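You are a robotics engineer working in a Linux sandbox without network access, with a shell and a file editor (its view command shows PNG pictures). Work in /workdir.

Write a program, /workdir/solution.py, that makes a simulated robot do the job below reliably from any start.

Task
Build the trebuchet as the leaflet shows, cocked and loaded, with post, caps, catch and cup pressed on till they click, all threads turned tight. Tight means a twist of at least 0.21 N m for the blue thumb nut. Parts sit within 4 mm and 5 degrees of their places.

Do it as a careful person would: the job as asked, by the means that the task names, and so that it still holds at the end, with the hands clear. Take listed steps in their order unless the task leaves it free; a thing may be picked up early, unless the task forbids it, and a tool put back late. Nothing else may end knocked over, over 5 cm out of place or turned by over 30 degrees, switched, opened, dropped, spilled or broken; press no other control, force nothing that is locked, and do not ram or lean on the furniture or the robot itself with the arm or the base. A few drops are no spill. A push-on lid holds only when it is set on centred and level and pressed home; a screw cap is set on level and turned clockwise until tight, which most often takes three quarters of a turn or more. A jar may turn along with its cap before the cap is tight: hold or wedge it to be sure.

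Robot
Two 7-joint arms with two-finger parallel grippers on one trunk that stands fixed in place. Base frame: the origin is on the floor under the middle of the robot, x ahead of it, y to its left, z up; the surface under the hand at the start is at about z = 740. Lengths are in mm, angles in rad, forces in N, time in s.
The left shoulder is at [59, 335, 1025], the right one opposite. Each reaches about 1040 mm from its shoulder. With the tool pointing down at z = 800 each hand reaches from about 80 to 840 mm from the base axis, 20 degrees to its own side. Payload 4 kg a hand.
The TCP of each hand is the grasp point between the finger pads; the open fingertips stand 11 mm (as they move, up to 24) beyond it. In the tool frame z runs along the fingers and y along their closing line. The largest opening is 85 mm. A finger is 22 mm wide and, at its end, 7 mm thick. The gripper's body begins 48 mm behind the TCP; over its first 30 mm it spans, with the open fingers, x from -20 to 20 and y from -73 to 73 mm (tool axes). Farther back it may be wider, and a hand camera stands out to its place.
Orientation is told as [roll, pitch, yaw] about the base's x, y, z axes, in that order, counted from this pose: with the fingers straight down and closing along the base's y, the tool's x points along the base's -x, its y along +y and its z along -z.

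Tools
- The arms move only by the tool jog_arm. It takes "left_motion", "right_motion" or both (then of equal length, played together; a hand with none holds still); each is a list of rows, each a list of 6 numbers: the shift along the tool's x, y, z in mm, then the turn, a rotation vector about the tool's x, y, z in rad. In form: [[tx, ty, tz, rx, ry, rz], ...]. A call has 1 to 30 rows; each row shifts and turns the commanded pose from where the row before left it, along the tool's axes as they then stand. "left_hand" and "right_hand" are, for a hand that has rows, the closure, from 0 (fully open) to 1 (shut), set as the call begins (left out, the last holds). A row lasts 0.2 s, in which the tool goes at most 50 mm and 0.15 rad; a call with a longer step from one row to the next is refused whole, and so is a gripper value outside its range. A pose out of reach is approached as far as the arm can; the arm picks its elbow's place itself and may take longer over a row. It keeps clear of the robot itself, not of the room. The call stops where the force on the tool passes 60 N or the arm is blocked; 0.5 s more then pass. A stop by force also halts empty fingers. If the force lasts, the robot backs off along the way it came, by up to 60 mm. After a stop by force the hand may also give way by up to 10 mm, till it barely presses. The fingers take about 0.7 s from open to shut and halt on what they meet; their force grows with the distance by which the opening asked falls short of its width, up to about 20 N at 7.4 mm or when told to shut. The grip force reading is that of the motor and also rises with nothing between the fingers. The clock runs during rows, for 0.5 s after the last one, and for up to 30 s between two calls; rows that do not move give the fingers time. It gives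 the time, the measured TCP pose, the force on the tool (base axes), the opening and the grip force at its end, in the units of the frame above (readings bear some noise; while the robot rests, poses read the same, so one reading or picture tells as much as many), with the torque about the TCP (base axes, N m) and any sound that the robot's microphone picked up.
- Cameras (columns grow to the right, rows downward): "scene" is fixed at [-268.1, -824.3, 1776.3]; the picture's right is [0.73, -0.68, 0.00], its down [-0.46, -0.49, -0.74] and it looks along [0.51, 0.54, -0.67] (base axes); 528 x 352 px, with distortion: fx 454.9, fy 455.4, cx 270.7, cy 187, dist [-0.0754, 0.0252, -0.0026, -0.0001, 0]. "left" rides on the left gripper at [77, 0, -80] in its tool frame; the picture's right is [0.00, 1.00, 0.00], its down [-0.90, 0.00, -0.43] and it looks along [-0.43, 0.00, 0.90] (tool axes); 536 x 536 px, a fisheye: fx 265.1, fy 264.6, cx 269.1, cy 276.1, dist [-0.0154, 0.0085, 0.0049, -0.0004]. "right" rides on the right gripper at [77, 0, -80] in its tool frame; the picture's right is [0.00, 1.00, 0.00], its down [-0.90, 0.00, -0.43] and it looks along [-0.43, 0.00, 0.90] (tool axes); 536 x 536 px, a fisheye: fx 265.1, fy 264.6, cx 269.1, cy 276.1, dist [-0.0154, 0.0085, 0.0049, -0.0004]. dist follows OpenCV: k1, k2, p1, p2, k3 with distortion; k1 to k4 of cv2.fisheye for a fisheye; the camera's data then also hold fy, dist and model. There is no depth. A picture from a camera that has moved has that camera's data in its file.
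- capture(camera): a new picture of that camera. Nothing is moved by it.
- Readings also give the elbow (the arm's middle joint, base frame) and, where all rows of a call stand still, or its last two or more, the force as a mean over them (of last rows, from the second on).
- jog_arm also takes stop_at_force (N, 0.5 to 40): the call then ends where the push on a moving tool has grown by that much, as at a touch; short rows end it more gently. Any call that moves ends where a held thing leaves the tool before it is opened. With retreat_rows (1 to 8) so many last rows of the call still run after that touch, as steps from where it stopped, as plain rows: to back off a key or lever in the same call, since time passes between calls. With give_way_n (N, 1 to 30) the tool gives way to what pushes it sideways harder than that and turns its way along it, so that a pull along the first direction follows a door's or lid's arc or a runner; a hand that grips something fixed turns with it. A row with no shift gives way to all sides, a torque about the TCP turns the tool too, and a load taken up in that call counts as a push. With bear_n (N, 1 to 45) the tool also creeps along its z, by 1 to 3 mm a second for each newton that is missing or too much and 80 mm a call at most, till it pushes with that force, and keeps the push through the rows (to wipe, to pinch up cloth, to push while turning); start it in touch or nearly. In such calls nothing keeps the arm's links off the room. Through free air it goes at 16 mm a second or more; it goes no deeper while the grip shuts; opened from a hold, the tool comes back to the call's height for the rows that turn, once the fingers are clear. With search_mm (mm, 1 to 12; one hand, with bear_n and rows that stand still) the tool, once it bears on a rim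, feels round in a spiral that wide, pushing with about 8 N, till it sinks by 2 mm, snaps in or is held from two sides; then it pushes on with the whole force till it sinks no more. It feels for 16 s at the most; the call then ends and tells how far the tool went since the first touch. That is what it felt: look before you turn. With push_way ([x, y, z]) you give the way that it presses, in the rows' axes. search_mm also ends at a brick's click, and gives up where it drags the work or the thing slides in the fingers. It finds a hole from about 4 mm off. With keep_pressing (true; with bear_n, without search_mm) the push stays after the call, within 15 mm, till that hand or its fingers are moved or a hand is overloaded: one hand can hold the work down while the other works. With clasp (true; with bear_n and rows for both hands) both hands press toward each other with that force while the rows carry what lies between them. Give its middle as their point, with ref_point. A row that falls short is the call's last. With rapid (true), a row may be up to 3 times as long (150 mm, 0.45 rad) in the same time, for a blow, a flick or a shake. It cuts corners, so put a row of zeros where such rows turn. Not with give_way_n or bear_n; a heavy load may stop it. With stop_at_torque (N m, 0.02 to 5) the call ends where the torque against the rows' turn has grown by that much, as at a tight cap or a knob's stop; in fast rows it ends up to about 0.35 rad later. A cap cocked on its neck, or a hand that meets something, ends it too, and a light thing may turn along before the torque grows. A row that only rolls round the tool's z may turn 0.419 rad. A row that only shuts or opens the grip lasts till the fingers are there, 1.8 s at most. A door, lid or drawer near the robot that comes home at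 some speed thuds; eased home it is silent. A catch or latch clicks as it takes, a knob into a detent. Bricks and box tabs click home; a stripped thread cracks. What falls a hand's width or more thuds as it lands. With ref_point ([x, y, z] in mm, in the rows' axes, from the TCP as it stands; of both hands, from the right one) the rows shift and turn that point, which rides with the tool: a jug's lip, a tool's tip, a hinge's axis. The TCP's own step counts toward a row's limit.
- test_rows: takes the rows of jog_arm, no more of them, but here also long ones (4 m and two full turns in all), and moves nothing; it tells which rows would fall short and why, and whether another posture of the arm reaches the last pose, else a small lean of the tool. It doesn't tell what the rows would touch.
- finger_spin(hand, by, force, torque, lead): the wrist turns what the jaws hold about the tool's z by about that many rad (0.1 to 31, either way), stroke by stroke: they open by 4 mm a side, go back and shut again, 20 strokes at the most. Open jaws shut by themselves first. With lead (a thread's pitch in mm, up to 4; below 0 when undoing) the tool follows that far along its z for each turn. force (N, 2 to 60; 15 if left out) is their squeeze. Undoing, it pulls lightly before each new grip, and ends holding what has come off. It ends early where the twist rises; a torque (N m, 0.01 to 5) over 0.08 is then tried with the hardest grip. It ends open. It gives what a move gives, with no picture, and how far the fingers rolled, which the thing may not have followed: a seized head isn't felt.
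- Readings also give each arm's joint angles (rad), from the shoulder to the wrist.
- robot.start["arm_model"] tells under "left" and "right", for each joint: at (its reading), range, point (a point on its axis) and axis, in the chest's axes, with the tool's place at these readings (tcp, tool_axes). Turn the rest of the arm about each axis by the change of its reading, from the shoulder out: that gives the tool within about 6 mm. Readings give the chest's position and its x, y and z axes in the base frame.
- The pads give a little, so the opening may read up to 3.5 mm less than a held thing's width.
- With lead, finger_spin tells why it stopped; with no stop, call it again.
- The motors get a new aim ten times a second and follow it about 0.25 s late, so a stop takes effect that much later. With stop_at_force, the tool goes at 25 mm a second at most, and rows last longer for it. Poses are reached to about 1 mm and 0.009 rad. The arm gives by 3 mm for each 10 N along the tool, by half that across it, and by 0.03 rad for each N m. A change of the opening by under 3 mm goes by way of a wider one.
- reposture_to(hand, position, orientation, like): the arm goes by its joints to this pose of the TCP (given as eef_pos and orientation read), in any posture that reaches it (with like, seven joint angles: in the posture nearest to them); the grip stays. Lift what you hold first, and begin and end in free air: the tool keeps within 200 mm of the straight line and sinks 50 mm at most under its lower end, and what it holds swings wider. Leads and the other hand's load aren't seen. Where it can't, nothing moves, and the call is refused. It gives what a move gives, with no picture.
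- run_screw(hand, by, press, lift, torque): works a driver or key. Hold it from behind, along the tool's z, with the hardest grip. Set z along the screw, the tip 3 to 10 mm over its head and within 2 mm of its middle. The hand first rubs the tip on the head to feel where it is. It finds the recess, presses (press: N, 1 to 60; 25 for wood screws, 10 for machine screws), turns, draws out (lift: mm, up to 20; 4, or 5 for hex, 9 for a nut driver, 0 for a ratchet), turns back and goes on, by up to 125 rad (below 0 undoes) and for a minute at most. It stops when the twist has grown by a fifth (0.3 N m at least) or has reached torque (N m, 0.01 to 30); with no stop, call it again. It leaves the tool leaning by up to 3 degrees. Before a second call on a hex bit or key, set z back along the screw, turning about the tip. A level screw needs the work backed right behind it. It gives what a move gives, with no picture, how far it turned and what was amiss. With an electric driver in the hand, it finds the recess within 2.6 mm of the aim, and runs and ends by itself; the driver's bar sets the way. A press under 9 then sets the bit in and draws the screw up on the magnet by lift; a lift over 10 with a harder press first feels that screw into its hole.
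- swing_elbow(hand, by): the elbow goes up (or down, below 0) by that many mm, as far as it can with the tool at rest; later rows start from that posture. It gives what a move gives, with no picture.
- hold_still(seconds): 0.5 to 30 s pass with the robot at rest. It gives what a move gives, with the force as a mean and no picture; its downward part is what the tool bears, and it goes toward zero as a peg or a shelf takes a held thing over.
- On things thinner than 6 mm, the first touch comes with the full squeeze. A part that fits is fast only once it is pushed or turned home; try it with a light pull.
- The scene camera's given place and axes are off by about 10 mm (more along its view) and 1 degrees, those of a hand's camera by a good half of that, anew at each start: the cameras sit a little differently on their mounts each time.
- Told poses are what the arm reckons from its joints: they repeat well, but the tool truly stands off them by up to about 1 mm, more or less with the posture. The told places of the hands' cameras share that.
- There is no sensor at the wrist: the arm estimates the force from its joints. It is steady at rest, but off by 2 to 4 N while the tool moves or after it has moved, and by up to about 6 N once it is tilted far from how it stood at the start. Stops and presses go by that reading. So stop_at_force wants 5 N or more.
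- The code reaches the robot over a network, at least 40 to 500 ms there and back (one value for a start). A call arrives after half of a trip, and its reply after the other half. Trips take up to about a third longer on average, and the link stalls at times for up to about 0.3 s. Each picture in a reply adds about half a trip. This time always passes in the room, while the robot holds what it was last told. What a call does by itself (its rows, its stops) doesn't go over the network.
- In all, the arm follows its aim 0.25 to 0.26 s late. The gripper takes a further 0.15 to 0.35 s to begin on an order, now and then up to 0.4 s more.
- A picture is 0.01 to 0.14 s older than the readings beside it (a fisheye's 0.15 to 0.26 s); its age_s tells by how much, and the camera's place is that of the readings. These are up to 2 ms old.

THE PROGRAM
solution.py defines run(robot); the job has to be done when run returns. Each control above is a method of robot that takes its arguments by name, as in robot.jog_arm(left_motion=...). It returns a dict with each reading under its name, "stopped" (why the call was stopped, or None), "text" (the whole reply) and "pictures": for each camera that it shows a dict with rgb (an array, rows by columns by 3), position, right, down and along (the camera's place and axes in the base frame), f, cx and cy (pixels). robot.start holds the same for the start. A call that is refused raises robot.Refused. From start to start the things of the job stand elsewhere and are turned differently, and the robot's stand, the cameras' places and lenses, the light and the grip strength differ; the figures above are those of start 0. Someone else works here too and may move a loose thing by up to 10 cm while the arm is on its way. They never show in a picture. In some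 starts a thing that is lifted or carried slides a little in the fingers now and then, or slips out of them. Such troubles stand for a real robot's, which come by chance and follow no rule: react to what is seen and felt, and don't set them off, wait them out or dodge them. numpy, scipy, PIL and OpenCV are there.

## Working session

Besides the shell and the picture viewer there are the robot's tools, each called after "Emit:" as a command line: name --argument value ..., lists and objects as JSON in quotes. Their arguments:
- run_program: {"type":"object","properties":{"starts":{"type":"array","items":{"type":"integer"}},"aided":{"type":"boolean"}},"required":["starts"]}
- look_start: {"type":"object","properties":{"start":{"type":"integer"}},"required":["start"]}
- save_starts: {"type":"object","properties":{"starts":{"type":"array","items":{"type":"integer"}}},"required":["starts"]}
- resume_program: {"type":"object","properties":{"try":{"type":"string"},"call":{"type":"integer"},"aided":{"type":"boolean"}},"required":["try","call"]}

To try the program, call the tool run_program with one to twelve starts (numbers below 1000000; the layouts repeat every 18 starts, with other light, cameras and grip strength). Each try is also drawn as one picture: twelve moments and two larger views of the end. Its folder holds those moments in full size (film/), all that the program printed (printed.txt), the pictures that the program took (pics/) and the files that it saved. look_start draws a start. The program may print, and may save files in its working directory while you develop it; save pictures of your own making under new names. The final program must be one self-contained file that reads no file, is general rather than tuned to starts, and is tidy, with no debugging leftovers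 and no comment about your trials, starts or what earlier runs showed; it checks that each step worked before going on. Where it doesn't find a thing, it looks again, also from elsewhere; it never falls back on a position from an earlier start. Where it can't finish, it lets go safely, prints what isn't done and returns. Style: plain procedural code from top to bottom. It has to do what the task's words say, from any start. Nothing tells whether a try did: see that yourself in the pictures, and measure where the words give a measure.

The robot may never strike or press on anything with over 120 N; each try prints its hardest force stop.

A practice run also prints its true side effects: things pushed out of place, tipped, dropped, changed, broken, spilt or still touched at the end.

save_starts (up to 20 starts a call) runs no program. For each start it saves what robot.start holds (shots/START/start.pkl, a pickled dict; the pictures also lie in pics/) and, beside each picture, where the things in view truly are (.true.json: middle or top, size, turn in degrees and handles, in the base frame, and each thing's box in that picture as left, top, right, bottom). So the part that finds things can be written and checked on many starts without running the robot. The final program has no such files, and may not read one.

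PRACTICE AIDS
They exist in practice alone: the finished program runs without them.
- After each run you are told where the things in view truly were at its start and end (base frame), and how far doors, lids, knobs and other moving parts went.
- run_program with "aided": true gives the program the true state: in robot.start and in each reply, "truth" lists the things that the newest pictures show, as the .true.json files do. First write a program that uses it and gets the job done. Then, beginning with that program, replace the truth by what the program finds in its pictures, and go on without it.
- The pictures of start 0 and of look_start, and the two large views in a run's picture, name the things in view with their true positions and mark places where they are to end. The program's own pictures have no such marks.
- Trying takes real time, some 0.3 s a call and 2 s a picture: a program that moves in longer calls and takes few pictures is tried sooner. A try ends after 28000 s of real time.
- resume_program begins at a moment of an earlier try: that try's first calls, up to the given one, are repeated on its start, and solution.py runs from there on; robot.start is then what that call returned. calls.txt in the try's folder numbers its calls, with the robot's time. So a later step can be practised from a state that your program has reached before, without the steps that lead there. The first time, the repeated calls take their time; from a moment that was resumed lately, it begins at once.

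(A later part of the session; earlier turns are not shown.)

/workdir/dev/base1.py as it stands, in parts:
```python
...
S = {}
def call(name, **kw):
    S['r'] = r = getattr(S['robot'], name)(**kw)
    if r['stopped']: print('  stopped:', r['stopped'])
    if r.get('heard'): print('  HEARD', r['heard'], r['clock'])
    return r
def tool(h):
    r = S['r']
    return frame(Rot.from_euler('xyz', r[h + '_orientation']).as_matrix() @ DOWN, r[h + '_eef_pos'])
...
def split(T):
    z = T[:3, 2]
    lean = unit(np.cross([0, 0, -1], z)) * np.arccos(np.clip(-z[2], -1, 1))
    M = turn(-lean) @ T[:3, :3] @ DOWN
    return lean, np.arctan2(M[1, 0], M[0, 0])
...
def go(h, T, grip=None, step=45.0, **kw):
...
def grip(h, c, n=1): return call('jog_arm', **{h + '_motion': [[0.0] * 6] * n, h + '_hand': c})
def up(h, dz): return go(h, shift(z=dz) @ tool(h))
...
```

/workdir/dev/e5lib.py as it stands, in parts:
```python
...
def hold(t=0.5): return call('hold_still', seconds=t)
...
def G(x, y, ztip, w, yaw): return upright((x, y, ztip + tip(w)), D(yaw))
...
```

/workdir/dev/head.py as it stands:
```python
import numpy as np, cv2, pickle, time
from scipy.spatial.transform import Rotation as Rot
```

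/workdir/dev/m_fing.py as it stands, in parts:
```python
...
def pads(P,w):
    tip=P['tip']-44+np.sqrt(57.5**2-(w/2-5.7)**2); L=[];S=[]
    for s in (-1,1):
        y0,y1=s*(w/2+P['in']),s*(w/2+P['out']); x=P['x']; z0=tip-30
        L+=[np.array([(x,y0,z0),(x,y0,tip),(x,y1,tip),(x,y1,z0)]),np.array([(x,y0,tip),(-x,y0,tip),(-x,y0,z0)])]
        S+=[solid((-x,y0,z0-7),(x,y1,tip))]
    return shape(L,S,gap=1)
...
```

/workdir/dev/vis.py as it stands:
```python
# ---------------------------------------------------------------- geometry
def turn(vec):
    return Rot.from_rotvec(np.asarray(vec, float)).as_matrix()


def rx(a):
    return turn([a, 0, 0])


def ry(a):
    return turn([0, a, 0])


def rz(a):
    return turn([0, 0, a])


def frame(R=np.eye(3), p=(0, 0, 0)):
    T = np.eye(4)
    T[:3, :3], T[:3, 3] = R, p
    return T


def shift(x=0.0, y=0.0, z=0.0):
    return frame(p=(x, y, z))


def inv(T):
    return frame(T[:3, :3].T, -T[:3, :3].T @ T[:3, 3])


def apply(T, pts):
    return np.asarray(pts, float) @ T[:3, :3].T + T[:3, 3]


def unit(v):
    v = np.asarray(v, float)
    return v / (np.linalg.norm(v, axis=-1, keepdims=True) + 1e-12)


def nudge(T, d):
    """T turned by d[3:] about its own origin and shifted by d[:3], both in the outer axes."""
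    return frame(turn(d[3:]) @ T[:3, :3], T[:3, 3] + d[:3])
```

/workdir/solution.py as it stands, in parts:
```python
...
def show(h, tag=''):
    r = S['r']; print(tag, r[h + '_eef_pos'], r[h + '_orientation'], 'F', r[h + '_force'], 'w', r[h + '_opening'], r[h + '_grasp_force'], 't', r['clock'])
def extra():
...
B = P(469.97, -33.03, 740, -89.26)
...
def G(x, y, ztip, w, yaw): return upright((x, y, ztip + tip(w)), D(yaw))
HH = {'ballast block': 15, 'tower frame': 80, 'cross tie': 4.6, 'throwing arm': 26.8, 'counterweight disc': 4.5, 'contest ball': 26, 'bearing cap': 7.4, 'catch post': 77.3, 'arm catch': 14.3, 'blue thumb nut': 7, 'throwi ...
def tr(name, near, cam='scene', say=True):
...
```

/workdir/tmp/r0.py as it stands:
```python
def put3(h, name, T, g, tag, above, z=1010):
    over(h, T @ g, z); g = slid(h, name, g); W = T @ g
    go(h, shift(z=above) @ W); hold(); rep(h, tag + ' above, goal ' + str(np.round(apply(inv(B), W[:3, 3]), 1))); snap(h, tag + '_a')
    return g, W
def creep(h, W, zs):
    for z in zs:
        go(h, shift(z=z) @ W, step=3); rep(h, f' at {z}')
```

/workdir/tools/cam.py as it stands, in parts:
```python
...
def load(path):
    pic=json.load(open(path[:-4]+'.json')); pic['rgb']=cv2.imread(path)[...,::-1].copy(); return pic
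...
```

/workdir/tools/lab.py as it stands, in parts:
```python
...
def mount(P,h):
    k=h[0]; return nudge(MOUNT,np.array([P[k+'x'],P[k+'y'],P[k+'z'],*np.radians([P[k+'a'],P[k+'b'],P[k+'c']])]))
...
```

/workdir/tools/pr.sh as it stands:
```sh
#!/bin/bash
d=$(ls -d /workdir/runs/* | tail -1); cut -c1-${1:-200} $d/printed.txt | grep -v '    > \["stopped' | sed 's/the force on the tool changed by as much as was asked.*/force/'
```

```bash
cd /workdir && tools/pr.sh 400 | grep -v '^up\|^lifted\|slid' | head -30
```

```text
spin 0.4: inB [-112.5    2.5  230.2] F [0.33, 0.93, -0.07] M [-0.16, 0.14, -0.07] w 44.0 g 0.0 t 638.4
    > ['fingers rolled: 2.007', 'strokes: 3']
   not seen throwing cup
gripped throwing cup: inB [335.  150.4  33.1] F [2.17, -0.2, -0.69] M [0.04, 0.26, 0.05] w 48.5 g 20.5 t 651.5
   not seen throwing cup
   not seen throwing cup
cup above, goal [ 1.504e+02 -2.000e-01  2.026e+02]: inB [ 1.503e+02 -1.000e-01  2.180e+02] F [0.23, 0.4, -1.34] M [-0.29, 0.09, 0.06] w 48.0 g 18.1 t 659.0
  dz -1.5: z 216.7 F [0.5, -0.3, -0.6]
  dz -1.5: z 215.2 F [0.1, -0.8, 0.3]
  dz -1.5: z 213.9 F [-0.3, -0.8, 0.4]
  dz -1.5: z 212.2 F [0.8, 0.0, 0.1]
  dz -1.5: z 211.9 F [0.3, 0.0, 3.1]
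  dz -1.5: z 211.9 F [0.0, 1.4, 5.6]
  dz -1.5: z 210.9 F [-0.8, -1.1, 6.2]
  dz -1.5: z 210.1 F [-1.9, 0.7, 7.9]
  dz -1.5: z 204.4 F [-1.9, 2.6, 0.0]
  dz -1.5: z 204.0 F [0.5, 1.9, 0.3]
  HEARD snap 667.3
  dz -1.5: z 202.7 F [1.6, 3.3, 2.2]
     arm [ 16   0 188] [159, 216] t0; catch [ 95   0 174] [160, 189] t0; cup [151   0 184] [169, 198] t0; disc [-114    0  178] [173, 182] t0; disc [-114    1  187] [182, 191] t0; disc [-115    1  196] [191, 200] t0; frame [-50 -35  95] [15, 175] t0; frame [-51  35  95] [15, 175] t0; nut [-114    0  207] [200, 214] t0; post [95  0 92] [15, 170] t0
cup: inB [149.8   0.3 202.7] F [1.6, 3.3, 2.2] M [-0.19, 0.33, 0.03] w 48.0 g 18.5 t 667.3
    > ['heard: snap']
  dz -1.5: z 202.5 F [1.3, 1.6, 5.1]
     arm [ 16   0 188] [159, 217] t0; catch [ 95   0 174] [160, 189] t0; cup [151   0 184] [169, 198] t1; disc [-114    0  178] [173, 183] t0; disc [-114    1  187] [182, 192] t0; disc [-115    1  196] [191, 201] t0; frame [-50 -35  95] [15, 175] t0; frame [-51  35  95] [15, 175] t0; nut [-114    0  207] [200, 215] t0; post [95  0 92] [15, 170] t0
opened: inB [150.1  -0.  202.3] F [0.83, 0.67, -0.26] M [-0.01, 0.15, 0.05] w 59.2 g 0.1 t 670.6
gripped contest ball: inB [344.8  -8.   37.6] F [-0.93, 0.22, -1.32] M [-0.08, -0.17, 0.04] w 51.5 g 19.9 t 681.0
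   truth contest ball [465.0, -377.0, 1008.0] inB [343.9  -9.4 268. ] [52.0, 52.0, 52.0] yaw -111.0 tilt 1 [982.0, 1035.0]
   truth contest ball [473.0, -183.0, 1009.0] inB [150.    1.1 269. ] [52.0, 52.0, 52.0] yaw -111.0 tilt 1 [982.0, 1035.0]
ball above, goal [1.499e+02 1.000e-01 2.247e+02]: inB [149.9   0.5 236.5] F [0.31, 0.09, 0.0] M [-0.09, 0.05, 0.07] w 51.5 g 19.3 t 689.9
  dz -1.5: z 235.3 F [-0.3, -0.8, -0.3]
```

```bash
cd /workdir && sed -n '348,365p' runs/021_start0/calls.txt | tr '\n' ';'
cat > dev/e7.py <<'EOF'
def nut(h):
    T = tool(h); up(h, 70); o = []
    for cam in ('right', 'scene', 'left'):
        o = [(t['yaw'], t['foot_top_z']) for t in S['robot'].capture(camera=cam)['truth'] if 'nut' in t['name']]
        if o: break
    print('   nut', cam, o); go(h, T, step=15)
def run(robot):
    S['robot'] = robot; S['r'] = robot.start
    h = 'right'
    go(h, B @ G(-114.7, 0.3, 202.5, 30, split(inv(B) @ tool(h))[1] * 57.3)); nut(h)
    for tq in (0.12, 0.2, 0.25, 0.3, 0.35):
        r = call('finger_spin', hand=h, by=1.5, lead=1.25, torque=tq); print(tq, r['fingers rolled'], r['strokes'], r['clock']); nut(h)
    grip(h, 1.0)
    m = np.mean([hold()['right_torque'][2] for k in range(3)]); print('zero', m)
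    for k in range(7):
        call('jog_arm', right_motion=[[0, 0, 0, 0, 0, 0.03]]); print([hold()['right_torque'][2] for k in range(2)], S['r']['right_orientation'][2])
    grip(h, 0.45); nut(h)
EOF
cat dev/head.py dev/vis.py dev/base1.py dev/e5lib.py tmp/r0.py dev/e7.py > solution.py
```

```text
348 410.3 s jog_arm;349 442.8 s finger_spin;350 442.8 s capture;351 475.8 s finger_spin;352 475.8 s capture;353 508.9 s finger_spin;354 509.0 s capture;355 541.6 s finger_spin;356 541.6 s capture;357 573.9 s finger_spin;358 573.9 s capture;359 607.6 s finger_spin;360 607.6 s capture;361 621.0 s finger_spin;362 621.0 s capture;363 621.1 s capture;364 621.2 s capture;365 621.2 s capture;
```

Emit:
resume_program --try "runs/021_start0" --call 360 --aided true

```text
start 0: the program ran to its end; ended at 721 s after 67 calls; force stops 0; side effects: none; picture: runs/023_start0/film.png
truly, at the start (base frame, mm): trebuchet base middle [470.0, -33.0, 759.0], turned -89.0 degrees; ballast block middle [547.0, -248.0, 755.0], turned 70.0 degrees; ballast block middle [349.0, -327.0, 755.0], turned -5.0 degrees; tower frame middle [527.0, 295.0, 830.0], turned -103.0 degrees; tower frame middle [595.0, 280.0, 830.0], turned -103.0 degrees; cross tie middle [337.0, 399.0, 744.0], turned 8.0 degrees; cross tie middle [308.0, 237.0, 744.0], turned -74.0 degrees; throwing arm middle [602.0, -53.0, 779.0], turned -90.0 degrees; counterweight disc middle [333.0, -479.0, 744.0], turned 98.0 degrees; counterweight disc middle [370.0, -398.0, 744.0], turned -68.0 degrees; counterweight disc middle [372.0, -244.0, 744.0], turned 93.0 degrees; contest ball middle [466.0, -378.0, 766.0], turned -111.0 degrees; bearing cap middle [578.0, 421.0, 747.0], turned -17.0 degrees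; bearing cap middle [315.0, 55.0, 747.0], turned -86.0 degrees; catch post middle [336.0, 329.0, 817.0], turned 159.0 degrees; arm catch middle [400.0, 260.0, 754.0], turned 10.0 degrees
truly, at the end (base frame, mm): trebuchet base middle [470.0, -33.0, 759.0], turned -89.0 degrees; ballast block middle [497.0, -294.0, 755.0], turned 68.0 degrees; ballast block middle [468.0, 114.0, 770.0], turned 91.0 degrees; tower frame middle [434.0, 17.0, 835.0], turned -89.0 degrees; tower frame middle [504.0, 18.0, 835.0], turned -89.0 degrees; cross tie middle [473.0, -62.0, 759.0], turned -175.0 degrees; cross tie middle [468.0, 68.0, 789.0], turned -179.0 degrees; throwing arm middle [470.0, -48.0, 928.0], turned -90.0 degrees; counterweight disc middle [470.0, 82.0, 935.0], turned 13.0 degrees; counterweight disc middle [470.0, 82.0, 926.0], turned -158.0 degrees; counterweight disc middle [469.0, 82.0, 917.0], turned 3.0 degrees; contest ball middle [466.0, -378.0, 766.0], turned -111.0 degrees; bearing cap middle [504.0, 18.0, 913.0], turned 91.0 degrees; bearing cap middle [433.0, 17.0, 913.0], turned -90.0 degrees; catch post middle [471.0, -128.0, 832.0], turned 91.0 degrees; arm catch middle [471.0, -127.0, 914.0], turned -89.0 degrees
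   nut left []
  stopped: the twist at the wrist rose to the torque asked for
0.12 0.035 2 623.5
   nut left []
  stopped: the twist at the wrist rose to the torque asked for
0.2 0.035 2 638.1
   nut left []
  stopped: the twist at the wrist rose to the torque asked for
0.25 0.035 2 652.7
   nut left []
  stopped: the twist at the wrist rose to the torque asked for
0.3 0.035 2 668.0
   nut left []
0.35 1.501 2 688.3
   nut left []
zero 0.020000000000000004
[0.28, 0.19] 1.702
[0.22, 0.17] 1.675
[0.22, 0.15] 1.641
[0.28, 0.26] 1.613
[0.28, 0.23] 1.583
[0.22, 0.17] 1.553
[0.17, 0.14] 1.522
   nut left []
```

```bash
cd /workdir
cat > dev/p1_geo.py <<'EOF'
"""Builds the trebuchet of the leaflet, one hand at a time, from what the two hand cameras show.

Lengths are in mm and angles in rad. A pose is a 4 x 4 matrix; a thing's origin is the middle of its underside.
"""
import cv2
import numpy as np
from scipy.spatial.transform import Rotation


# ---------------------------------------------------------------- geometry
def turn(vec):
    return cv2.Rodrigues(np.array(vec, float))[0]


def rx(a):
    return turn([a, 0, 0])


def ry(a):
    return turn([0, a, 0])


def rz(a):
    return turn([0, 0, a])


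def frame(R=np.eye(3), p=(0, 0, 0)):
    T = np.eye(4)
    T[:3, :3], T[:3, 3] = R, p
    return T


def shift(x=0.0, y=0.0, z=0.0):
    return frame(p=(x, y, z))


def inv(T):
    return frame(T[:3, :3].T, -T[:3, :3].T @ T[:3, 3])


def apply(T, pts):
    return np.asarray(pts, float) @ T[:3, :3].T + T[:3, 3]


def length(v):
    return np.linalg.norm(v, axis=-1)


def unit(v):
    v = np.asarray(v, float)
    return v / (length(v)[..., None] + 1e-12)


def wrap(a):
    return (a + np.pi) % (2 * np.pi) - np.pi


def rotvec(R):
    return Rotation.from_matrix(R).as_rotvec()


def nudge(T, d):
    """T turned by d[3:] about its own origin and shifted by d[:3], both in the outer axes."""
    return frame(turn(d[3:]) @ T[:3, :3], T[:3, 3] + d[:3])


def grid(*axes):
    return np.stack(np.meshgrid(*axes, indexing='ij'), -1)


EOF
cat > dev/p2_shapes.py <<'EOF'
# ---------------------------------------------------------------- shapes
# A shape has points along its edges, rods and balls whose outline depends on the view, and solids (boxes or upright
# cylinders) that hide and collide. Its core points lie inside the solids and its skin points on them.
XZ = frame(rx(np.pi / 2))
YZ = frame(np.array([[0, 0, 1.0], [1, 0, 0], [0, 1, 0]]))


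def box(lo, hi, T=np.eye(4)):
    lo, hi = np.array(lo, float), np.array(hi, float)
    return T @ shift(*(lo + hi) / 2), np.abs(hi - lo) / 2, False


def slab(hx, hy, z0, z1, x=0.0, y=0.0):
    return box((x - hx, y - hy, z0), (x + hx, y + hy, z1))


def drum(r, z0, z1, x=0.0, T=np.eye(4)):
    return box((x - r, -r, z0), (x + r, r, z1), T)[:2] + (True,)


def placed(solids, T):
    return [(T @ S, half, is_round) for S, half, is_round in solids]


def solid_points(solids, gap, inset=None):
    """Points on the solids, or with an inset, in them."""
    out = []
    for S, half, is_round in solids:
        half = half if inset is None else np.maximum(half - inset, 1e-3)
        counts = np.ceil(2 * half / gap - 0.01).astype(int) + 1
        p = grid(*[np.linspace(-1, 1, n) if n > 1 else [0.0] for n in counts]).reshape(-1, 3)
        if inset is None:
            p = p[np.abs(p).max(1) == 1]
        if is_round:
            p[:, :2] *= (np.abs(p[:, :2]).max(1) / (length(p[:, :2]) + 1e-9))[:, None]
        out.append(apply(S, p * half))
    return np.vstack(out)


def depth_in(pts, solids):
    """How deep each point lies in the solids (below 0: how far outside)."""
    best = np.full(len(pts), -np.inf)
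    for S, half, is_round in solids:
        p = np.abs((pts - S[:3, 3]) @ S[:3, :3])
        if is_round:
            p[:, :2] = length(p[:, :2])[:, None]
        best = np.maximum(best, (half - p).min(1))
    return best


def shape(lines, solids, rods=(), gap=1.5):
    pts, tan = [np.zeros((0, 3))], [np.zeros((0, 3))]
    for line in lines:
        for a, b in zip(line[:-1], line[1:]):
            n = max(1, int(length(b - a) / gap + 0.13))
            pts.append(a + np.outer((np.arange(n) + 0.5) / n, b - a))
            tan.append(np.tile(unit(b - a), (n, 1)))
    skin = solid_points(solids, 2.0)
    core = solid_points(solids, 2.5 * gap, 2.5)
    core = core[np.random.default_rng(0).permutation(len(core))[:120]]
    return dict(pts=np.vstack(pts), tan=np.vstack(tan), rods=list(rods), solids=solids, skin=skin, core=core,
                middle=(skin.min(0) + skin.max(0)) / 2, radius=length(np.ptp(skin, axis=0)) / 2)


def loop(poly, z, T=np.eye(4)):
    return apply(T, [(x, y, z) for x, y in list(poly) + [poly[0]]])


def oblong(hx, hy, x=0.0, y=0.0):
    return [(x - hx, y - hy), (x + hx, y - hy), (x + hx, y + hy), (x - hx, y + hy)]


def circle(r, x=0.0):
    n = max(12, int(r * 4))
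    r = r / np.cos(np.pi / n)
    return [(x + r * np.cos(a), r * np.sin(a)) for a in np.arange(n) * 2 * np.pi / n]


def mirrored(half):
    return half + [(-x, z) for x, z in half[::-1]]


def prism(poly, z0, z1, T=np.eye(4)):
    return [loop(poly, z0, T), loop(poly, z1, T)] + [apply(T, [(x, y, z0), (x, y, z1)]) for x, y in poly]


def slabs_shape(slabs, gap):
    lines = [line for hx, hy, z0, z1, x, y in slabs for line in prism(oblong(hx, hy, x, y), z0, z1)]
    return shape(lines, [slab(*s) for s in slabs], gap=gap)


def tower_shape():
    def leg(z):
        return 33.9 - 27.1 * (z - 30) / 101

    lines = prism(mirrored([(59.5, 0), (59.5, 26), (56.5, 29), (leg(29) + 5, 29), (leg(131.4) + 5, 131.4), (13.9, 131.4),
                            (13.9, 160), (5.4, 160), (4.4, 158), (4.4, 146)]), -4.1, 4.1, XZ)
    for z0, z1 in ((29, 75), (84, 131.4)):
        lines += [loop(mirrored([(leg(z0) - 5, z0), (leg(z1) - 5, z1)]), y, XZ) for y in (-4.1, 4.1)]
    solids = [slab(59.5, 4.1, 0, 29), slab(13.9, 4.1, 131.4, 146), slab(18, 4.1, 75, 84)]
    for s in (-1, 1):
        solids += [slab(4.6, 4.1, 146, 160, s * 9.3), drum(2.6, 29, 48, s * 51.2),
                   box((-4.8, -4.1, 0), (4.8, 4.1, 106), frame(ry(-s * 0.262), (s * 33.9, 0, 30)))]
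        lines.append(loop(circle(1.8, s * 51.2), 48))
    return shape(lines, solids, [((s * 51.2, 0, 29), (s * 51.2, 0, 46), 2.55) for s in (-1, 1)], gap=2.0)


def post_shape():
    lines = prism(mirrored([(8, 0), (8, 131.4), (15.5, 131.4), (15.5, 154.5), (10.2, 154.5), (9.2, 152.5), (9.2, 145)]),
                  -8, 8, YZ)
    return shape(lines, [slab(8, 8, 0, 131.4), slab(8, 15.5, 131.4, 145)]
                 + [slab(8, 2.9, 145, 154.5, 0, y) for y in (-12.6, 12.6)])


def arm_shape():
    axle = shift(-65, 0, 4.6) @ XZ
    lines = [np.array([(-140.3, y, z), (140.3, y, z)]) for y in (-8.1, 8.1) for z in (0, 9.2)]
    lines += [np.array([(x, -8.1, 4.6), (x, 8.1, 4.6)]) for x in (-144.3, 144.3)]
    lines += [loop(circle(r, x), z) for r, x, z in
              ((13.65, -130, 12.3), (3.5, -130, 55), (4, -130, 12.3), (3, 135.3, 18.4), (3.7, 135.3, 9.2))]
    lines += [loop(circle(r), s * y, axle) for r, y in ((3.7, 46.8), (4.8, 28.7)) for s in (-1, 1)]
    solids = [slab(143.3, 8.1, 0, 9.2), drum(3.7, -46.8, 46.8, 0, axle), drum(4.8, -28.7, 28.7, 0, axle),
              drum(13.65, 9.2, 12.3, -130), drum(4, 9.2, 54.5, -130), drum(3.7, 9.2, 17.4, 135.3)]
    rods = [((-130, 0, 12.3), (-130, 0, 54), 4), ((135.3, 0, 9.2), (135.3, 0, 17.4), 3.7)]
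    rods += [((-65, s * y0, 4.6), (-65, s * y1, 4.6), r) for s in (-1, 1)
             for y0, y1, r in ((8.1, 28.7, 4.8), (28.7, 46.8, 3.7))]
    return shape(lines, solids, rods, gap=2.0)


def saddle_lines(hx, hy, notch, notch_top, top, T):
    """Edges of a hollow cover with a notch in its two broad sides."""
    poly = mirrored([(notch, notch_top), (notch, 0), (hx, 0), (hx, top)])
    return [loop(poly, y, T) for y in (-hy, hy)] + [apply(T, [(x, z, -hy), (x, z, hy)]) for x in (-hx, hx) for z in (0, top)]


def round_shape(r, h, hole):
    return shape([loop(circle(q), z) for q in (r, hole) for z in (0, h)], [drum(r, 0, h)], [((0, 0, 0), (0, 0, h), r)])


SHAPES = dict(
    base=slabs_shape([(169.7, 64.7, 3, 15.3, 0, 0), (12.3, 12.3, 15.3, 37, 95, 0)]
                     + [(64.3, 8.2, 15.3, 39.2, -50, y) for y in (-35, 35)]
                     + [(18.7, 29.5, 15.3, 24.3, x, 0) for x in (-146.3, 146.3)], 4.0),
    rack=slabs_shape([(90, 70, 0, 10, 15, 0), (14, 14, 10, 30, 88, 0)] + [(68, 8, 10, 25, 0, y) for y in (-35, 35)], 4.0),
    block=slabs_shape([(14.7, 24.7, 0, 29.7, 0, 0)], 1.5),
    tower=tower_shape(),
    tie=shape(prism(oblong(43.8, 6.85), 0, 9.2) + [loop(circle(3.6, x), z) for x in (-35, 35) for z in (0, 9.2)],
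              [slab(43.8, 6.85, 0, 9.2)]),
    post=post_shape(),
    arm=arm_shape(),
    catch=shape(saddle_lines(18.7, 11.25, 10.2, 11, 14.7, YZ) + prism(oblong(2.6, 11.6), 14.7, 28.6),
                [slab(11.25, 18.7, 0, 14.7), slab(2.6, 11.6, 14.7, 28.6)]),
    cap=shape(saddle_lines(17.2, 7.1, 6, 10.9, 14.8, XZ), [slab(17.2, 7.1, 0, 14.8)]),
    disc=round_shape(19.5, 9, 5.1),
    nut=round_shape(14.55, 14.3, 4.2),
    cup=shape([loop(circle(r), z) for r, z in ((24.3, 28.5), (20.8, 28.5), (24.3, 11))],
              [drum(24.3, 11, 28.5), drum(15, 0, 11)], [((0, 0, 11), (0, 0, 28.5), 24.3)]),
    ball=shape([], [drum(np.sqrt(26 ** 2 - z * z) - 1, 26 - z, 26 + z) for z in (7, 15, 21, 25)], [((0, 0, 26), (0, 0, 26), 25.8)]),
    ring=shape([loop(circle(r), 4) for r in (20, 12)], [drum(20, 0, 8)]),
)


EOF
cat > dev/p3_vision.py <<'EOF'
# ---------------------------------------------------------------- the hand
DOWN = np.diag([-1.0, 1.0, -1.0])
MOUNT = frame(ry(-np.radians(25.5)) @ rz(np.pi / 2), (77, 0, -80))


def tip_reach(opening):
    """How far the fingertips stand beyond the TCP."""
    return np.sqrt(57.5 ** 2 - (opening / 2 - 5.7) ** 2) - 33


def finger_solids(opening, grow=0.0):
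    w, tip, solids = opening / 2, tip_reach(opening), []
    for s in (-1, 1):
        for half, y0, y1, z0, z1 in ((11, w, w + 7.5, tip - 37.5, tip), (8, w + 7, w + 14, tip - 40, tip - 6),
                                     (17, w + 1, w + 32, tip - 52, tip - 37), (17, 6 + w / 2, w + 42, -62, tip - 50),
                                     (17, 6, 76, -92, -58)):
            solids.append(box((-half - grow, s * (y0 - grow), z0), (half + grow, s * (y1 + grow), z1 + grow)))
    return solids + [slab(20 + grow, 43, -104, -48 + grow)]


def pad_shape(opening):
    """The grey strips on the finger pads, as the hand's own camera sees them."""
    tip, lines = tip_reach(opening), []
    for s in (-1, 1):
        y0, y1 = s * (opening / 2 + 1.3), s * (opening / 2 + 6.9)
        lines += [np.array([(11, y, tip - 30), (11, y, tip - 3)]) for y in (y0, y1)]
        lines.append(np.array([(11, y0, tip), (11, y1, tip)]))
    return shape(lines, [slab(1, 1, -50, -48)], gap=1.0)


# ---------------------------------------------------------------- pictures
def pixels(view, pts):
    """Where the fisheye picture shows points of the base frame."""
    p = (pts - view['cam'][:3, 3]) @ view['cam'][:3, :3]
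    r = np.hypot(p[..., 0], p[..., 1]) + 1e-9
    t = np.minimum(np.arctan2(r, p[..., 2]), 1.5)
    k, t2 = view['dist'], t * t
    s = t * (1 + t2 * (k[0] + t2 * (k[1] + t2 * (k[2] + t2 * k[3])))) / r
    return np.stack([view['f'] * s * p[..., 0] + view['cx'], view['fy'] * s * p[..., 1] + view['cy']], -1)


def rays(view, uv):
    """The directions, in the base frame, in which these places of the picture lie."""
    q = (uv - (view['cx'], view['cy'])) / (view['f'], view['fy'])
    t = np.linspace(0, 1.6, 200)
    t = np.interp(length(q), t * np.polyval(np.r_[view['dist'][3::-1], 1], t * t), t)[..., None]
    return np.concatenate([unit(q) * np.sin(t), np.cos(t)], -1) @ view['cam'][:3, :3].T


def in_picture(view, uv):
    return (np.abs(uv - 267.5).max(-1) < 262) & (length(uv - (view['cx'], view['cy'])) < 295)


def sample(image, uv, how=cv2.INTER_LINEAR):
    flat = uv.reshape(-1, 2).astype(np.float32)
    pad = np.zeros((512 - len(flat) % 512, 2), np.float32)
    got = cv2.remap(image, np.vstack([flat, pad]).reshape(-1, 512, 2), None, how)
    return got.reshape(-1, *image.shape[2:])[:len(flat)].reshape(uv.shape[:-1] + image.shape[2:])


def hidden(pts, eye, solids, slack=0.3):
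    """Which of the points a solid hides from the eye."""
    out = np.zeros(len(pts), bool)
    for S, half, is_round in solids:
        p, e = (pts - S[:3, 3]) @ S[:3, :3], (eye - S[:3, 3]) @ S[:3, :3]
        d, half = e - p + 1e-9, half - slack
        a, b = (-half - p) / d, (half - p) / d
        t0, t1 = np.maximum(np.minimum(a, b).max(1), 0), np.minimum(np.maximum(a, b).min(1), 1)
        hit = t0 < t1
        if is_round:
            t = np.clip(-(p[:, :2] * d[:, :2]).sum(1) / (d[:, :2] ** 2).sum(1), t0, t1)
            hit &= length(p[:, :2] + t[:, None] * d[:, :2]) < half[0]
        out |= hit
    return out


def in_the_way(solids, eye, point, radius):
    """Those solids that may hide something within the radius of the point."""
    way, far = unit(point - eye), length(point - eye)
    near = []
    for solid in solids:
        to = solid[0][:3, 3] - eye
        if length(to - way * np.clip(to @ way, 0, far)) < radius + length(solid[1]):
            near.append(solid)
    return near


def make_view(picture, hand, opening, mount):
    told = frame(Rotation.from_matrix(np.c_[picture['right'], picture['down'], picture['along']]).as_matrix(),
                 picture['position'])
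    soft = cv2.GaussianBlur(picture['rgb'].astype(np.float32), (0, 0), 0.7)
    view = {key: picture[key] for key in ('f', 'fy', 'cx', 'cy', 'dist')}
    view.update(hand=hand, opening=opening, tool=told @ inv(MOUNT), soft=soft)
    view['cam'] = view['tool'] @ mount
    view['fingers'] = placed(finger_solids(opening, 1.0), view['tool'])
    view['gx'], view['gy'] = (cv2.Sobel(soft, cv2.CV_32F, dx, 1 - dx, ksize=1, scale=0.5) for dx in (1, 0))
    view['grain'] = max(0.5, float(np.median(length(view['gx'][100:350, 100:430]))))
    return view


# ---------------------------------------------------------------- fitting shapes to edges
def outline(form, eye):
    """Edge points of a shape and their directions, with rods and balls as the eye (in the shape's axes) sees them."""
    pts, tan = [form['pts']], [form['tan']]
    for a, b, r in form['rods']:
        a, b = np.array(a, float), np.array(b, float)
        if length(b - a) == 0:
            far, to = length(eye - a), unit(eye - a)
            u, w = unit(np.cross(to, [0.3, 0.5, 0.1])), np.arange(90)[:, None] * 2 * np.pi / 90
            out = np.cos(w) * u + np.sin(w) * np.cross(to, u)
            pts.append(a + to * r * r / far + out * r * np.sqrt(max(0, 1 - (r / far) ** 2)))
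            tan.append(np.cross(to, out))
            continue
        axis, n = unit(b - a), max(2, int(length(b - a) / 1.5))
        to = (eye - a) - axis * ((eye - a) @ axis)
        c = r / (length(to) + 1e-9)
        for side in (-1, 1) if c < 0.9 else ():
            out = unit(to) * c + side * np.sqrt(1 - c * c) * np.cross(axis, unit(to))
            pts.append(a + r * out + np.outer((np.arange(n) + 0.5) / n, b - a))
            tan.append(np.tile(axis, (n, 1)))
    return np.vstack(pts), np.vstack(tan)


def find_edges(view, uv, normal, reach):
    """For each point, how far along its normal the picture's edge lies, and how plain that edge is (0 to 1)."""
    s = np.arange(-np.ceil(reach * 2) - 1, np.ceil(reach * 2) + 2) * 0.5
    line = uv[:, None] + s[None, :, None] * normal[:, None]
    lines = line + np.array([-1, 0, 1])[:, None, None, None] * normal[:, None, ::-1] * (1, -1)
    gx, gy = (sample(view[key], lines, cv2.INTER_CUBIC).mean(0) for key in ('gx', 'gy'))
    g = length(gx * normal[:, None, :1] + gy * normal[:, None, 1:])
    a, b, c = g[:, :-2], g[:, 1:-1], g[:, 2:]
    score = np.where((b >= a) & (b > c), b * np.exp(-(s[1:-1] / reach) ** 2), 0)
    rows, i = np.arange(len(uv)), score.argmax(1)
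    a, b, c = a[rows, i], b[rows, i], c[rows, i]
    off = s[1 + i] + np.clip(0.25 * (a - c) / (a - 2 * b + c - 1e-9), -0.5, 0.5)
    return off, np.clip((b / view['grain'] - 1.5) / 3, 0, 1) * (score[rows, i] > 0)


def measure(view, form, T, others, reach):
    """The visible edge points of a shape at T, the pixels they move by per mm, their misfit and its weight."""
    eye = view['cam'][:3, 3]
    pts, tan = outline(form, apply(inv(T), eye))
    pts, tan = apply(T, pts), tan @ T[:3, :3].T
    uv = pixels(view, pts)
    along = pixels(view, pts + 0.5 * tan) - uv
    ok = in_picture(view, uv) & (length(along) > 0.08)
    ok[ok] = ~hidden(pts[ok], eye, placed(form['solids'], T) + others)
    pts, uv, normal = pts[ok], uv[ok], unit(along[ok][:, ::-1] * (1, -1))
    slope = ((pixels(view, pts + 0.1 * np.eye(3)[:, None]) - uv) * normal).sum(2).T * 10
    return (pts, slope) + find_edges(view, uv, normal, reach)


def solve(J, misfit, weight, stiffness, drift, reach):
    """Robust least squares for the step that takes up the misfits, held by a prior from which it has drifted so far."""
    step = np.zeros(J.shape[1])
    for scale in (reach,) + (max(0.35, reach / 4),) * 4:
        w = weight / (1 + ((misfit - J @ step) / scale) ** 2) / max(0.5, reach / 3) ** 2
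        step = np.linalg.solve(J.T @ (J * w[:, None]) + stiffness, J.T @ (w * misfit) - stiffness @ drift)
    return step


def fit(views, form, T, sigma, others, reaches=(6, 4, 2.5, 1.5, 1.5), axes=None):
    """The pose near T at which the shape's edges lie on the pictures' edges, and the share of them that do.

    sigma says how far it may well be off: three shifts and three turns, along and about the given axes."""
    axes = frame(p=apply(T, form['middle'])) if axes is None else axes
    R, body = axes[:3, :3], inv(axes) @ T
    stiffness, drift = np.diag(1 / np.array(sigma, float) ** 2), np.zeros(6)
    blockers = [in_the_way(others + v['fingers'], v['cam'][:3, 3], apply(T, form['middle']), form['radius'] + 10)
                for v in views]
    for reach in reaches:
        got = [measure(v, form, T, b, reach) for v, b in zip(views, blockers)]
        pts, slope, misfit, weight = (np.concatenate(column) for column in zip(*got))
        if len(pts) < 12:
            return T, 0.0
        J = np.c_[slope @ R, np.cross(pts - apply(axes, drift[:3]), slope) @ R]
        step = solve(J, misfit, weight, stiffness, drift, reach)
        drift = drift + step
        T = axes @ frame(turn(drift[3:]), drift[:3]) @ body
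    return T, float(np.mean(weight * (np.abs(misfit - J @ step) < 0.75)))


def calibrate(job, views, base):
    """Finds how the two cameras truly sit on the hands, from the base seen from several sides and from the pads."""
    plate = shape([loop(oblong(169.7, 64.7), 15.3)], SHAPES['base']['solids'][:1], gap=4.0)
    sigma = np.r_[20, 20, 3, 0.002, 0.002, 0.1, ([8] * 3 + [0.012] * 3) * 2]
    drift, start = np.zeros(18), base
    for reach in (20, 16, 12, 8, 5, 4, 3, 4, 3, 2, 1.5, 1.5):
        rows = []
        for view in views:
            k, R, eye = 6 if view['hand'] == 'left' else 12, view['tool'][:3, :3], view['cam'][:3, 3]
            jobs = [(plate if reach > 4 else SHAPES['base'], base, view['fingers'], True)]
            if reach <= 4:
                jobs.append((pad_shape(view['opening']), view['tool'], [], False))
            for form, T, others, is_base in jobs:
                pts, slope, misfit, weight = measure(view, form, T, others, reach)
                J = np.zeros((len(pts), 18))
                J[:, :6] = np.c_[slope, np.cross(pts - T[:3, 3], slope)] * is_base
                J[:, k:k + 6] = -np.c_[slope @ R, np.cross(pts - eye, slope) @ R]
                rows.append((J, misfit, weight))
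        J, misfit, weight = (np.concatenate(column) for column in zip(*rows))
        step = solve(J, misfit, weight, np.diag(1 / sigma ** 2), drift, reach)
        drift = drift + step
        base = nudge(start, drift[:6])
        job['mount'] = dict(left=nudge(MOUNT, drift[6:12]), right=nudge(MOUNT, drift[12:]))
        for view in views:
            view['cam'] = view['tool'] @ job['mount'][view['hand']]
    return base, float(np.mean(weight * (np.abs(misfit - J @ step) < 0.75)))


EOF
cat > tools/v.py <<'EOF'
import sys, pickle, time, glob, os
for _p in sorted(glob.glob('/workdir/dev/p[1-9]_*.py')): exec(compile(open(_p).read(), _p, 'exec'))
np.set_printoptions(precision=2, suppress=True, linewidth=170)
def ld(path, mount=None):
    d = pickle.load(open(path, 'rb')); h = d['hand']
    v = make_view(d['pic'], h, d['r'][h + '_opening'], MOUNT if mount is None else mount[h]); v['name'] = os.path.basename(path)[:-4]; v['rgb'] = d['pic']['rgb']; return v
def survey_set(s):
    D = glob.glob(f'/workdir/runs/006_start{s}')[0]
    return [ld(f'{D}/{h}{n}.pkl') for h in 'lr' for n in 's01234'], pickle.load(open(D + '/truth.pkl', 'rb'))
def pose(x, y, z, deg=0): return frame(rz(np.radians(deg)), (x, y, z))
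def yawof(T): return np.degrees(np.arctan2(T[1, 0], T[0, 0]))
def stack(ims, cols):
    h = max(i.shape[0] for i in ims); w = max(i.shape[1] for i in ims)
    ims = [cv2.copyMakeBorder(i, 0, h - i.shape[0] + 2, 0, w - i.shape[1] + 2, cv2.BORDER_CONSTANT) for i in ims]
    while len(ims) % cols: ims.append(ims[0] * 0)
    return np.vstack([np.hstack(ims[i:i + cols]) for i in range(0, len(ims), cols)])
def draw(view, items, size=500, half=None, label=None, centre=None):
    U, W = [np.zeros((0, 2))], [np.zeros(0)]
    for form, T, oth in items:
        pts, slope, off, w = measure(view, form, T, list(oth) + view['fingers'], 1.5); U.append(pixels(view, pts)); W.append((np.abs(off) < 0.75) * w)
    U = np.vstack(U); W = np.concatenate(W)
    c = np.array(centre) if centre is not None else (np.round((U.min(0) + U.max(0)) / 2).astype(int) if len(U) and half != 268 else np.array([268, 268]))
    h = half or (int((U.max(0) - U.min(0)).max() / 2 + 12) if len(U) else 268); s = size / 2 / h
    im = cv2.copyMakeBorder(view['soft'][..., ::-1], 400, 400, 400, 400, cv2.BORDER_CONSTANT)[400 + c[1] - h:400 + c[1] + h, 400 + c[0] - h:400 + c[0] + h]
    im = cv2.resize((255 * (im.clip(0, 255) / 255.) ** 0.75).astype(np.uint8), (size, size), interpolation=cv2.INTER_CUBIC)
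    for u, w in zip(U, W):
        q = (u - c + h + 0.5) * s - 0.5; cv2.circle(im, (int(q[0] * 8), int(q[1] * 8)), 6, (0, 255, 0) if w > 0.4 else (0, 0, 255), -1, cv2.LINE_AA, 3)
    im = im[::-1, ::-1].copy(); cv2.putText(im, label or view.get('name', ''), (5, 18), 0, 0.55, (0, 255, 255), 2); return im
KIND = {'ballast block': ('block', 15), 'tower frame': ('tower', 80), 'cross tie': ('tie', 4.5), 'throwing arm': ('arm', 26.5), 'counterweight disc': ('disc', 4.5), 'contest ball': ('ball', 26), 'bearing cap': ('cap', 7.4), 'catch post': ('post', 77.3), 'arm catch': ('catch', 14.3), 'blue thumb nut': ('nut', 7), 'throwing cup': ('cup', 14), 'trebuchet base': ('base', 19.4)}
def true_things(truth):
    out = []
    for t in truth:
        k, hh = KIND[t['name']]; z = t['centre'][2] - hh
        out.append((k, pose(*t['centre'][:2], 740 if abs(z - 740) < 2 else z, t['yaw'])))
    return out
EOF
cat > dev/t_cal.py <<'EOF'
exec(open('/workdir/tools/v.py').read())
out = {}; ims = []
for s in (18, 23, 24, 29, 32, 33):
    V, truth = survey_set(s); B = [T for k, T in true_things(truth) if k == 'base'][0]
    job = {}; t = time.time()
    base, q = calibrate(job, V, nudge(B, np.array([6, -5, 0, 0, 0, 0.03])))
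    print(s, round(time.time() - t, 1), 'q', round(q, 2), base[:3, 3] - B[:3, 3], round(yawof(base) - yawof(B), 2), base[2, :2], *[np.r_[job['mount'][h][:3, 3] - MOUNT[:3, 3], np.degrees(rotvec(job['mount'][h][:3, :3] @ MOUNT[:3, :3].T))] for h in ('left', 'right')])
    out[s] = (job['mount'], base)
    ims.append(draw(V[2], [(SHAPES['base'], base, []), ], half=268))
    print('   pads', [round(float(np.mean((np.abs(m[2]) < .75) * m[3])), 2) for m in [measure(v, pad_shape(v['opening']), v['tool'], [], 1.5) for v in V]])
    print('   base', [round(float(np.mean((np.abs(m[2]) < .75) * m[3])), 2) for m in [measure(v, SHAPES['base'], base, v['fingers'], 1.5) for v in V]])
pickle.dump(out, open('/workdir/dev/cal6.pkl', 'wb'))
cv2.imwrite('/workdir/tmp/a.png', stack(ims, 3))
EOF
python3 dev/t_cal.py
```

```text
18 2.0 q 0.73 [-0.41  0.63 -5.84] -0.23 [-0.  0.] [-2.51 -3.2  -2.97  0.12  0.21 -0.34] [ 2.01 -1.04  0.33  0.48  0.22  0.56]
   pads [0.94, 0.97, 0.94, 0.96, 0.88, 0.94, 0.89, 0.94, 0.95, 0.92, 0.94, 0.93]
   base [0.82, 0.6, 0.71, 0.53, 0.72, 0.8, 0.78, 0.71, 0.75, 0.66, 0.76, 0.53]
23 1.2 q 0.73 [ 0.51 -0.66 -4.37] 0.51 [-0.    0.01] [-4.38  4.14 -4.04  0.02  0.1   0.14] [ 8.41  1.76  6.8   0.33 -0.43  0.15]
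   pads [0.98, 0.93, 0.97, 0.88, 0.9, 0.96, 0.9, 0.93, 0.89, 0.87, 0.88, 0.95]
   base [0.82, 0.82, 0.71, 0.7, 0.74, 0.82, 0.65, 0.61, 0.64, 0.61, 0.49, 0.61]
24 1.2 q 0.54 [-0.62  0.8  10.37] 0.26 [-0.    0.01] [ -0.76   6.43 -12.88   0.82  -0.48   0.18] [ -0.57   2.   -13.5   -0.34  -0.49   0.03]
   pads [0.35, 0.44, 0.33, 0.34, 0.3, 0.42, 0.32, 0.3, 0.34, 0.37, 0.35, 0.28]
   base [0.73, 0.27, 0.65, 0.46, 0.55, 0.28, 0.78, 0.67, 0.53, 0.67, 0.74, 0.7]
29 1.2 q 0.69 [-0.09  0.87  0.72] -0.07 [-0.  0.] [ 4.02 10.42 -6.51  0.05  0.4  -0.53] [-5.99 -7.66 10.36  0.04 -0.21 -0.82]
   pads [0.81, 0.84, 0.84, 0.79, 0.83, 0.78, 0.64, 0.67, 0.6, 0.6, 0.66, 0.64]
   base [0.68, 0.64, 0.72, 0.66, 0.59, 0.45, 0.78, 0.77, 0.77, 0.78, 0.73, 0.7]
32 1.2 q 0.72 [-0.37  0.9   0.19] -0.41 [0. 0.] [-10.05  -1.59   5.79   0.16  -0.04   0.04] [-2.78  6.79 -2.66 -0.53 -0.54  0.24]
   pads [0.82, 0.82, 0.83, 0.79, 0.82, 0.82, 0.85, 0.86, 0.75, 0.8, 0.76, 0.85]
   base [0.71, 0.76, 0.8, 0.61, 0.73, 0.8, 0.61, 0.48, 0.83, 0.61, 0.75, 0.8]
33 1.1 q 0.69 [ 0.19 -0.26  1.27] -0.38 [0.   0.01] [-0.92 -1.95 -5.81  0.21 -0.18  0.28] [-1.49 -4.93 -1.03 -0.24  0.   -0.76]
   pads [0.7, 0.71, 0.75, 0.78, 0.76, 0.68, 0.77, 0.71, 0.75, 0.72, 0.75, 0.76]
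   base [0.65, 0.73, 0.75, 0.54, 0.66, 0.79, 0.73, 0.72, 0.71, 0.64, 0.59, 0.64]
```

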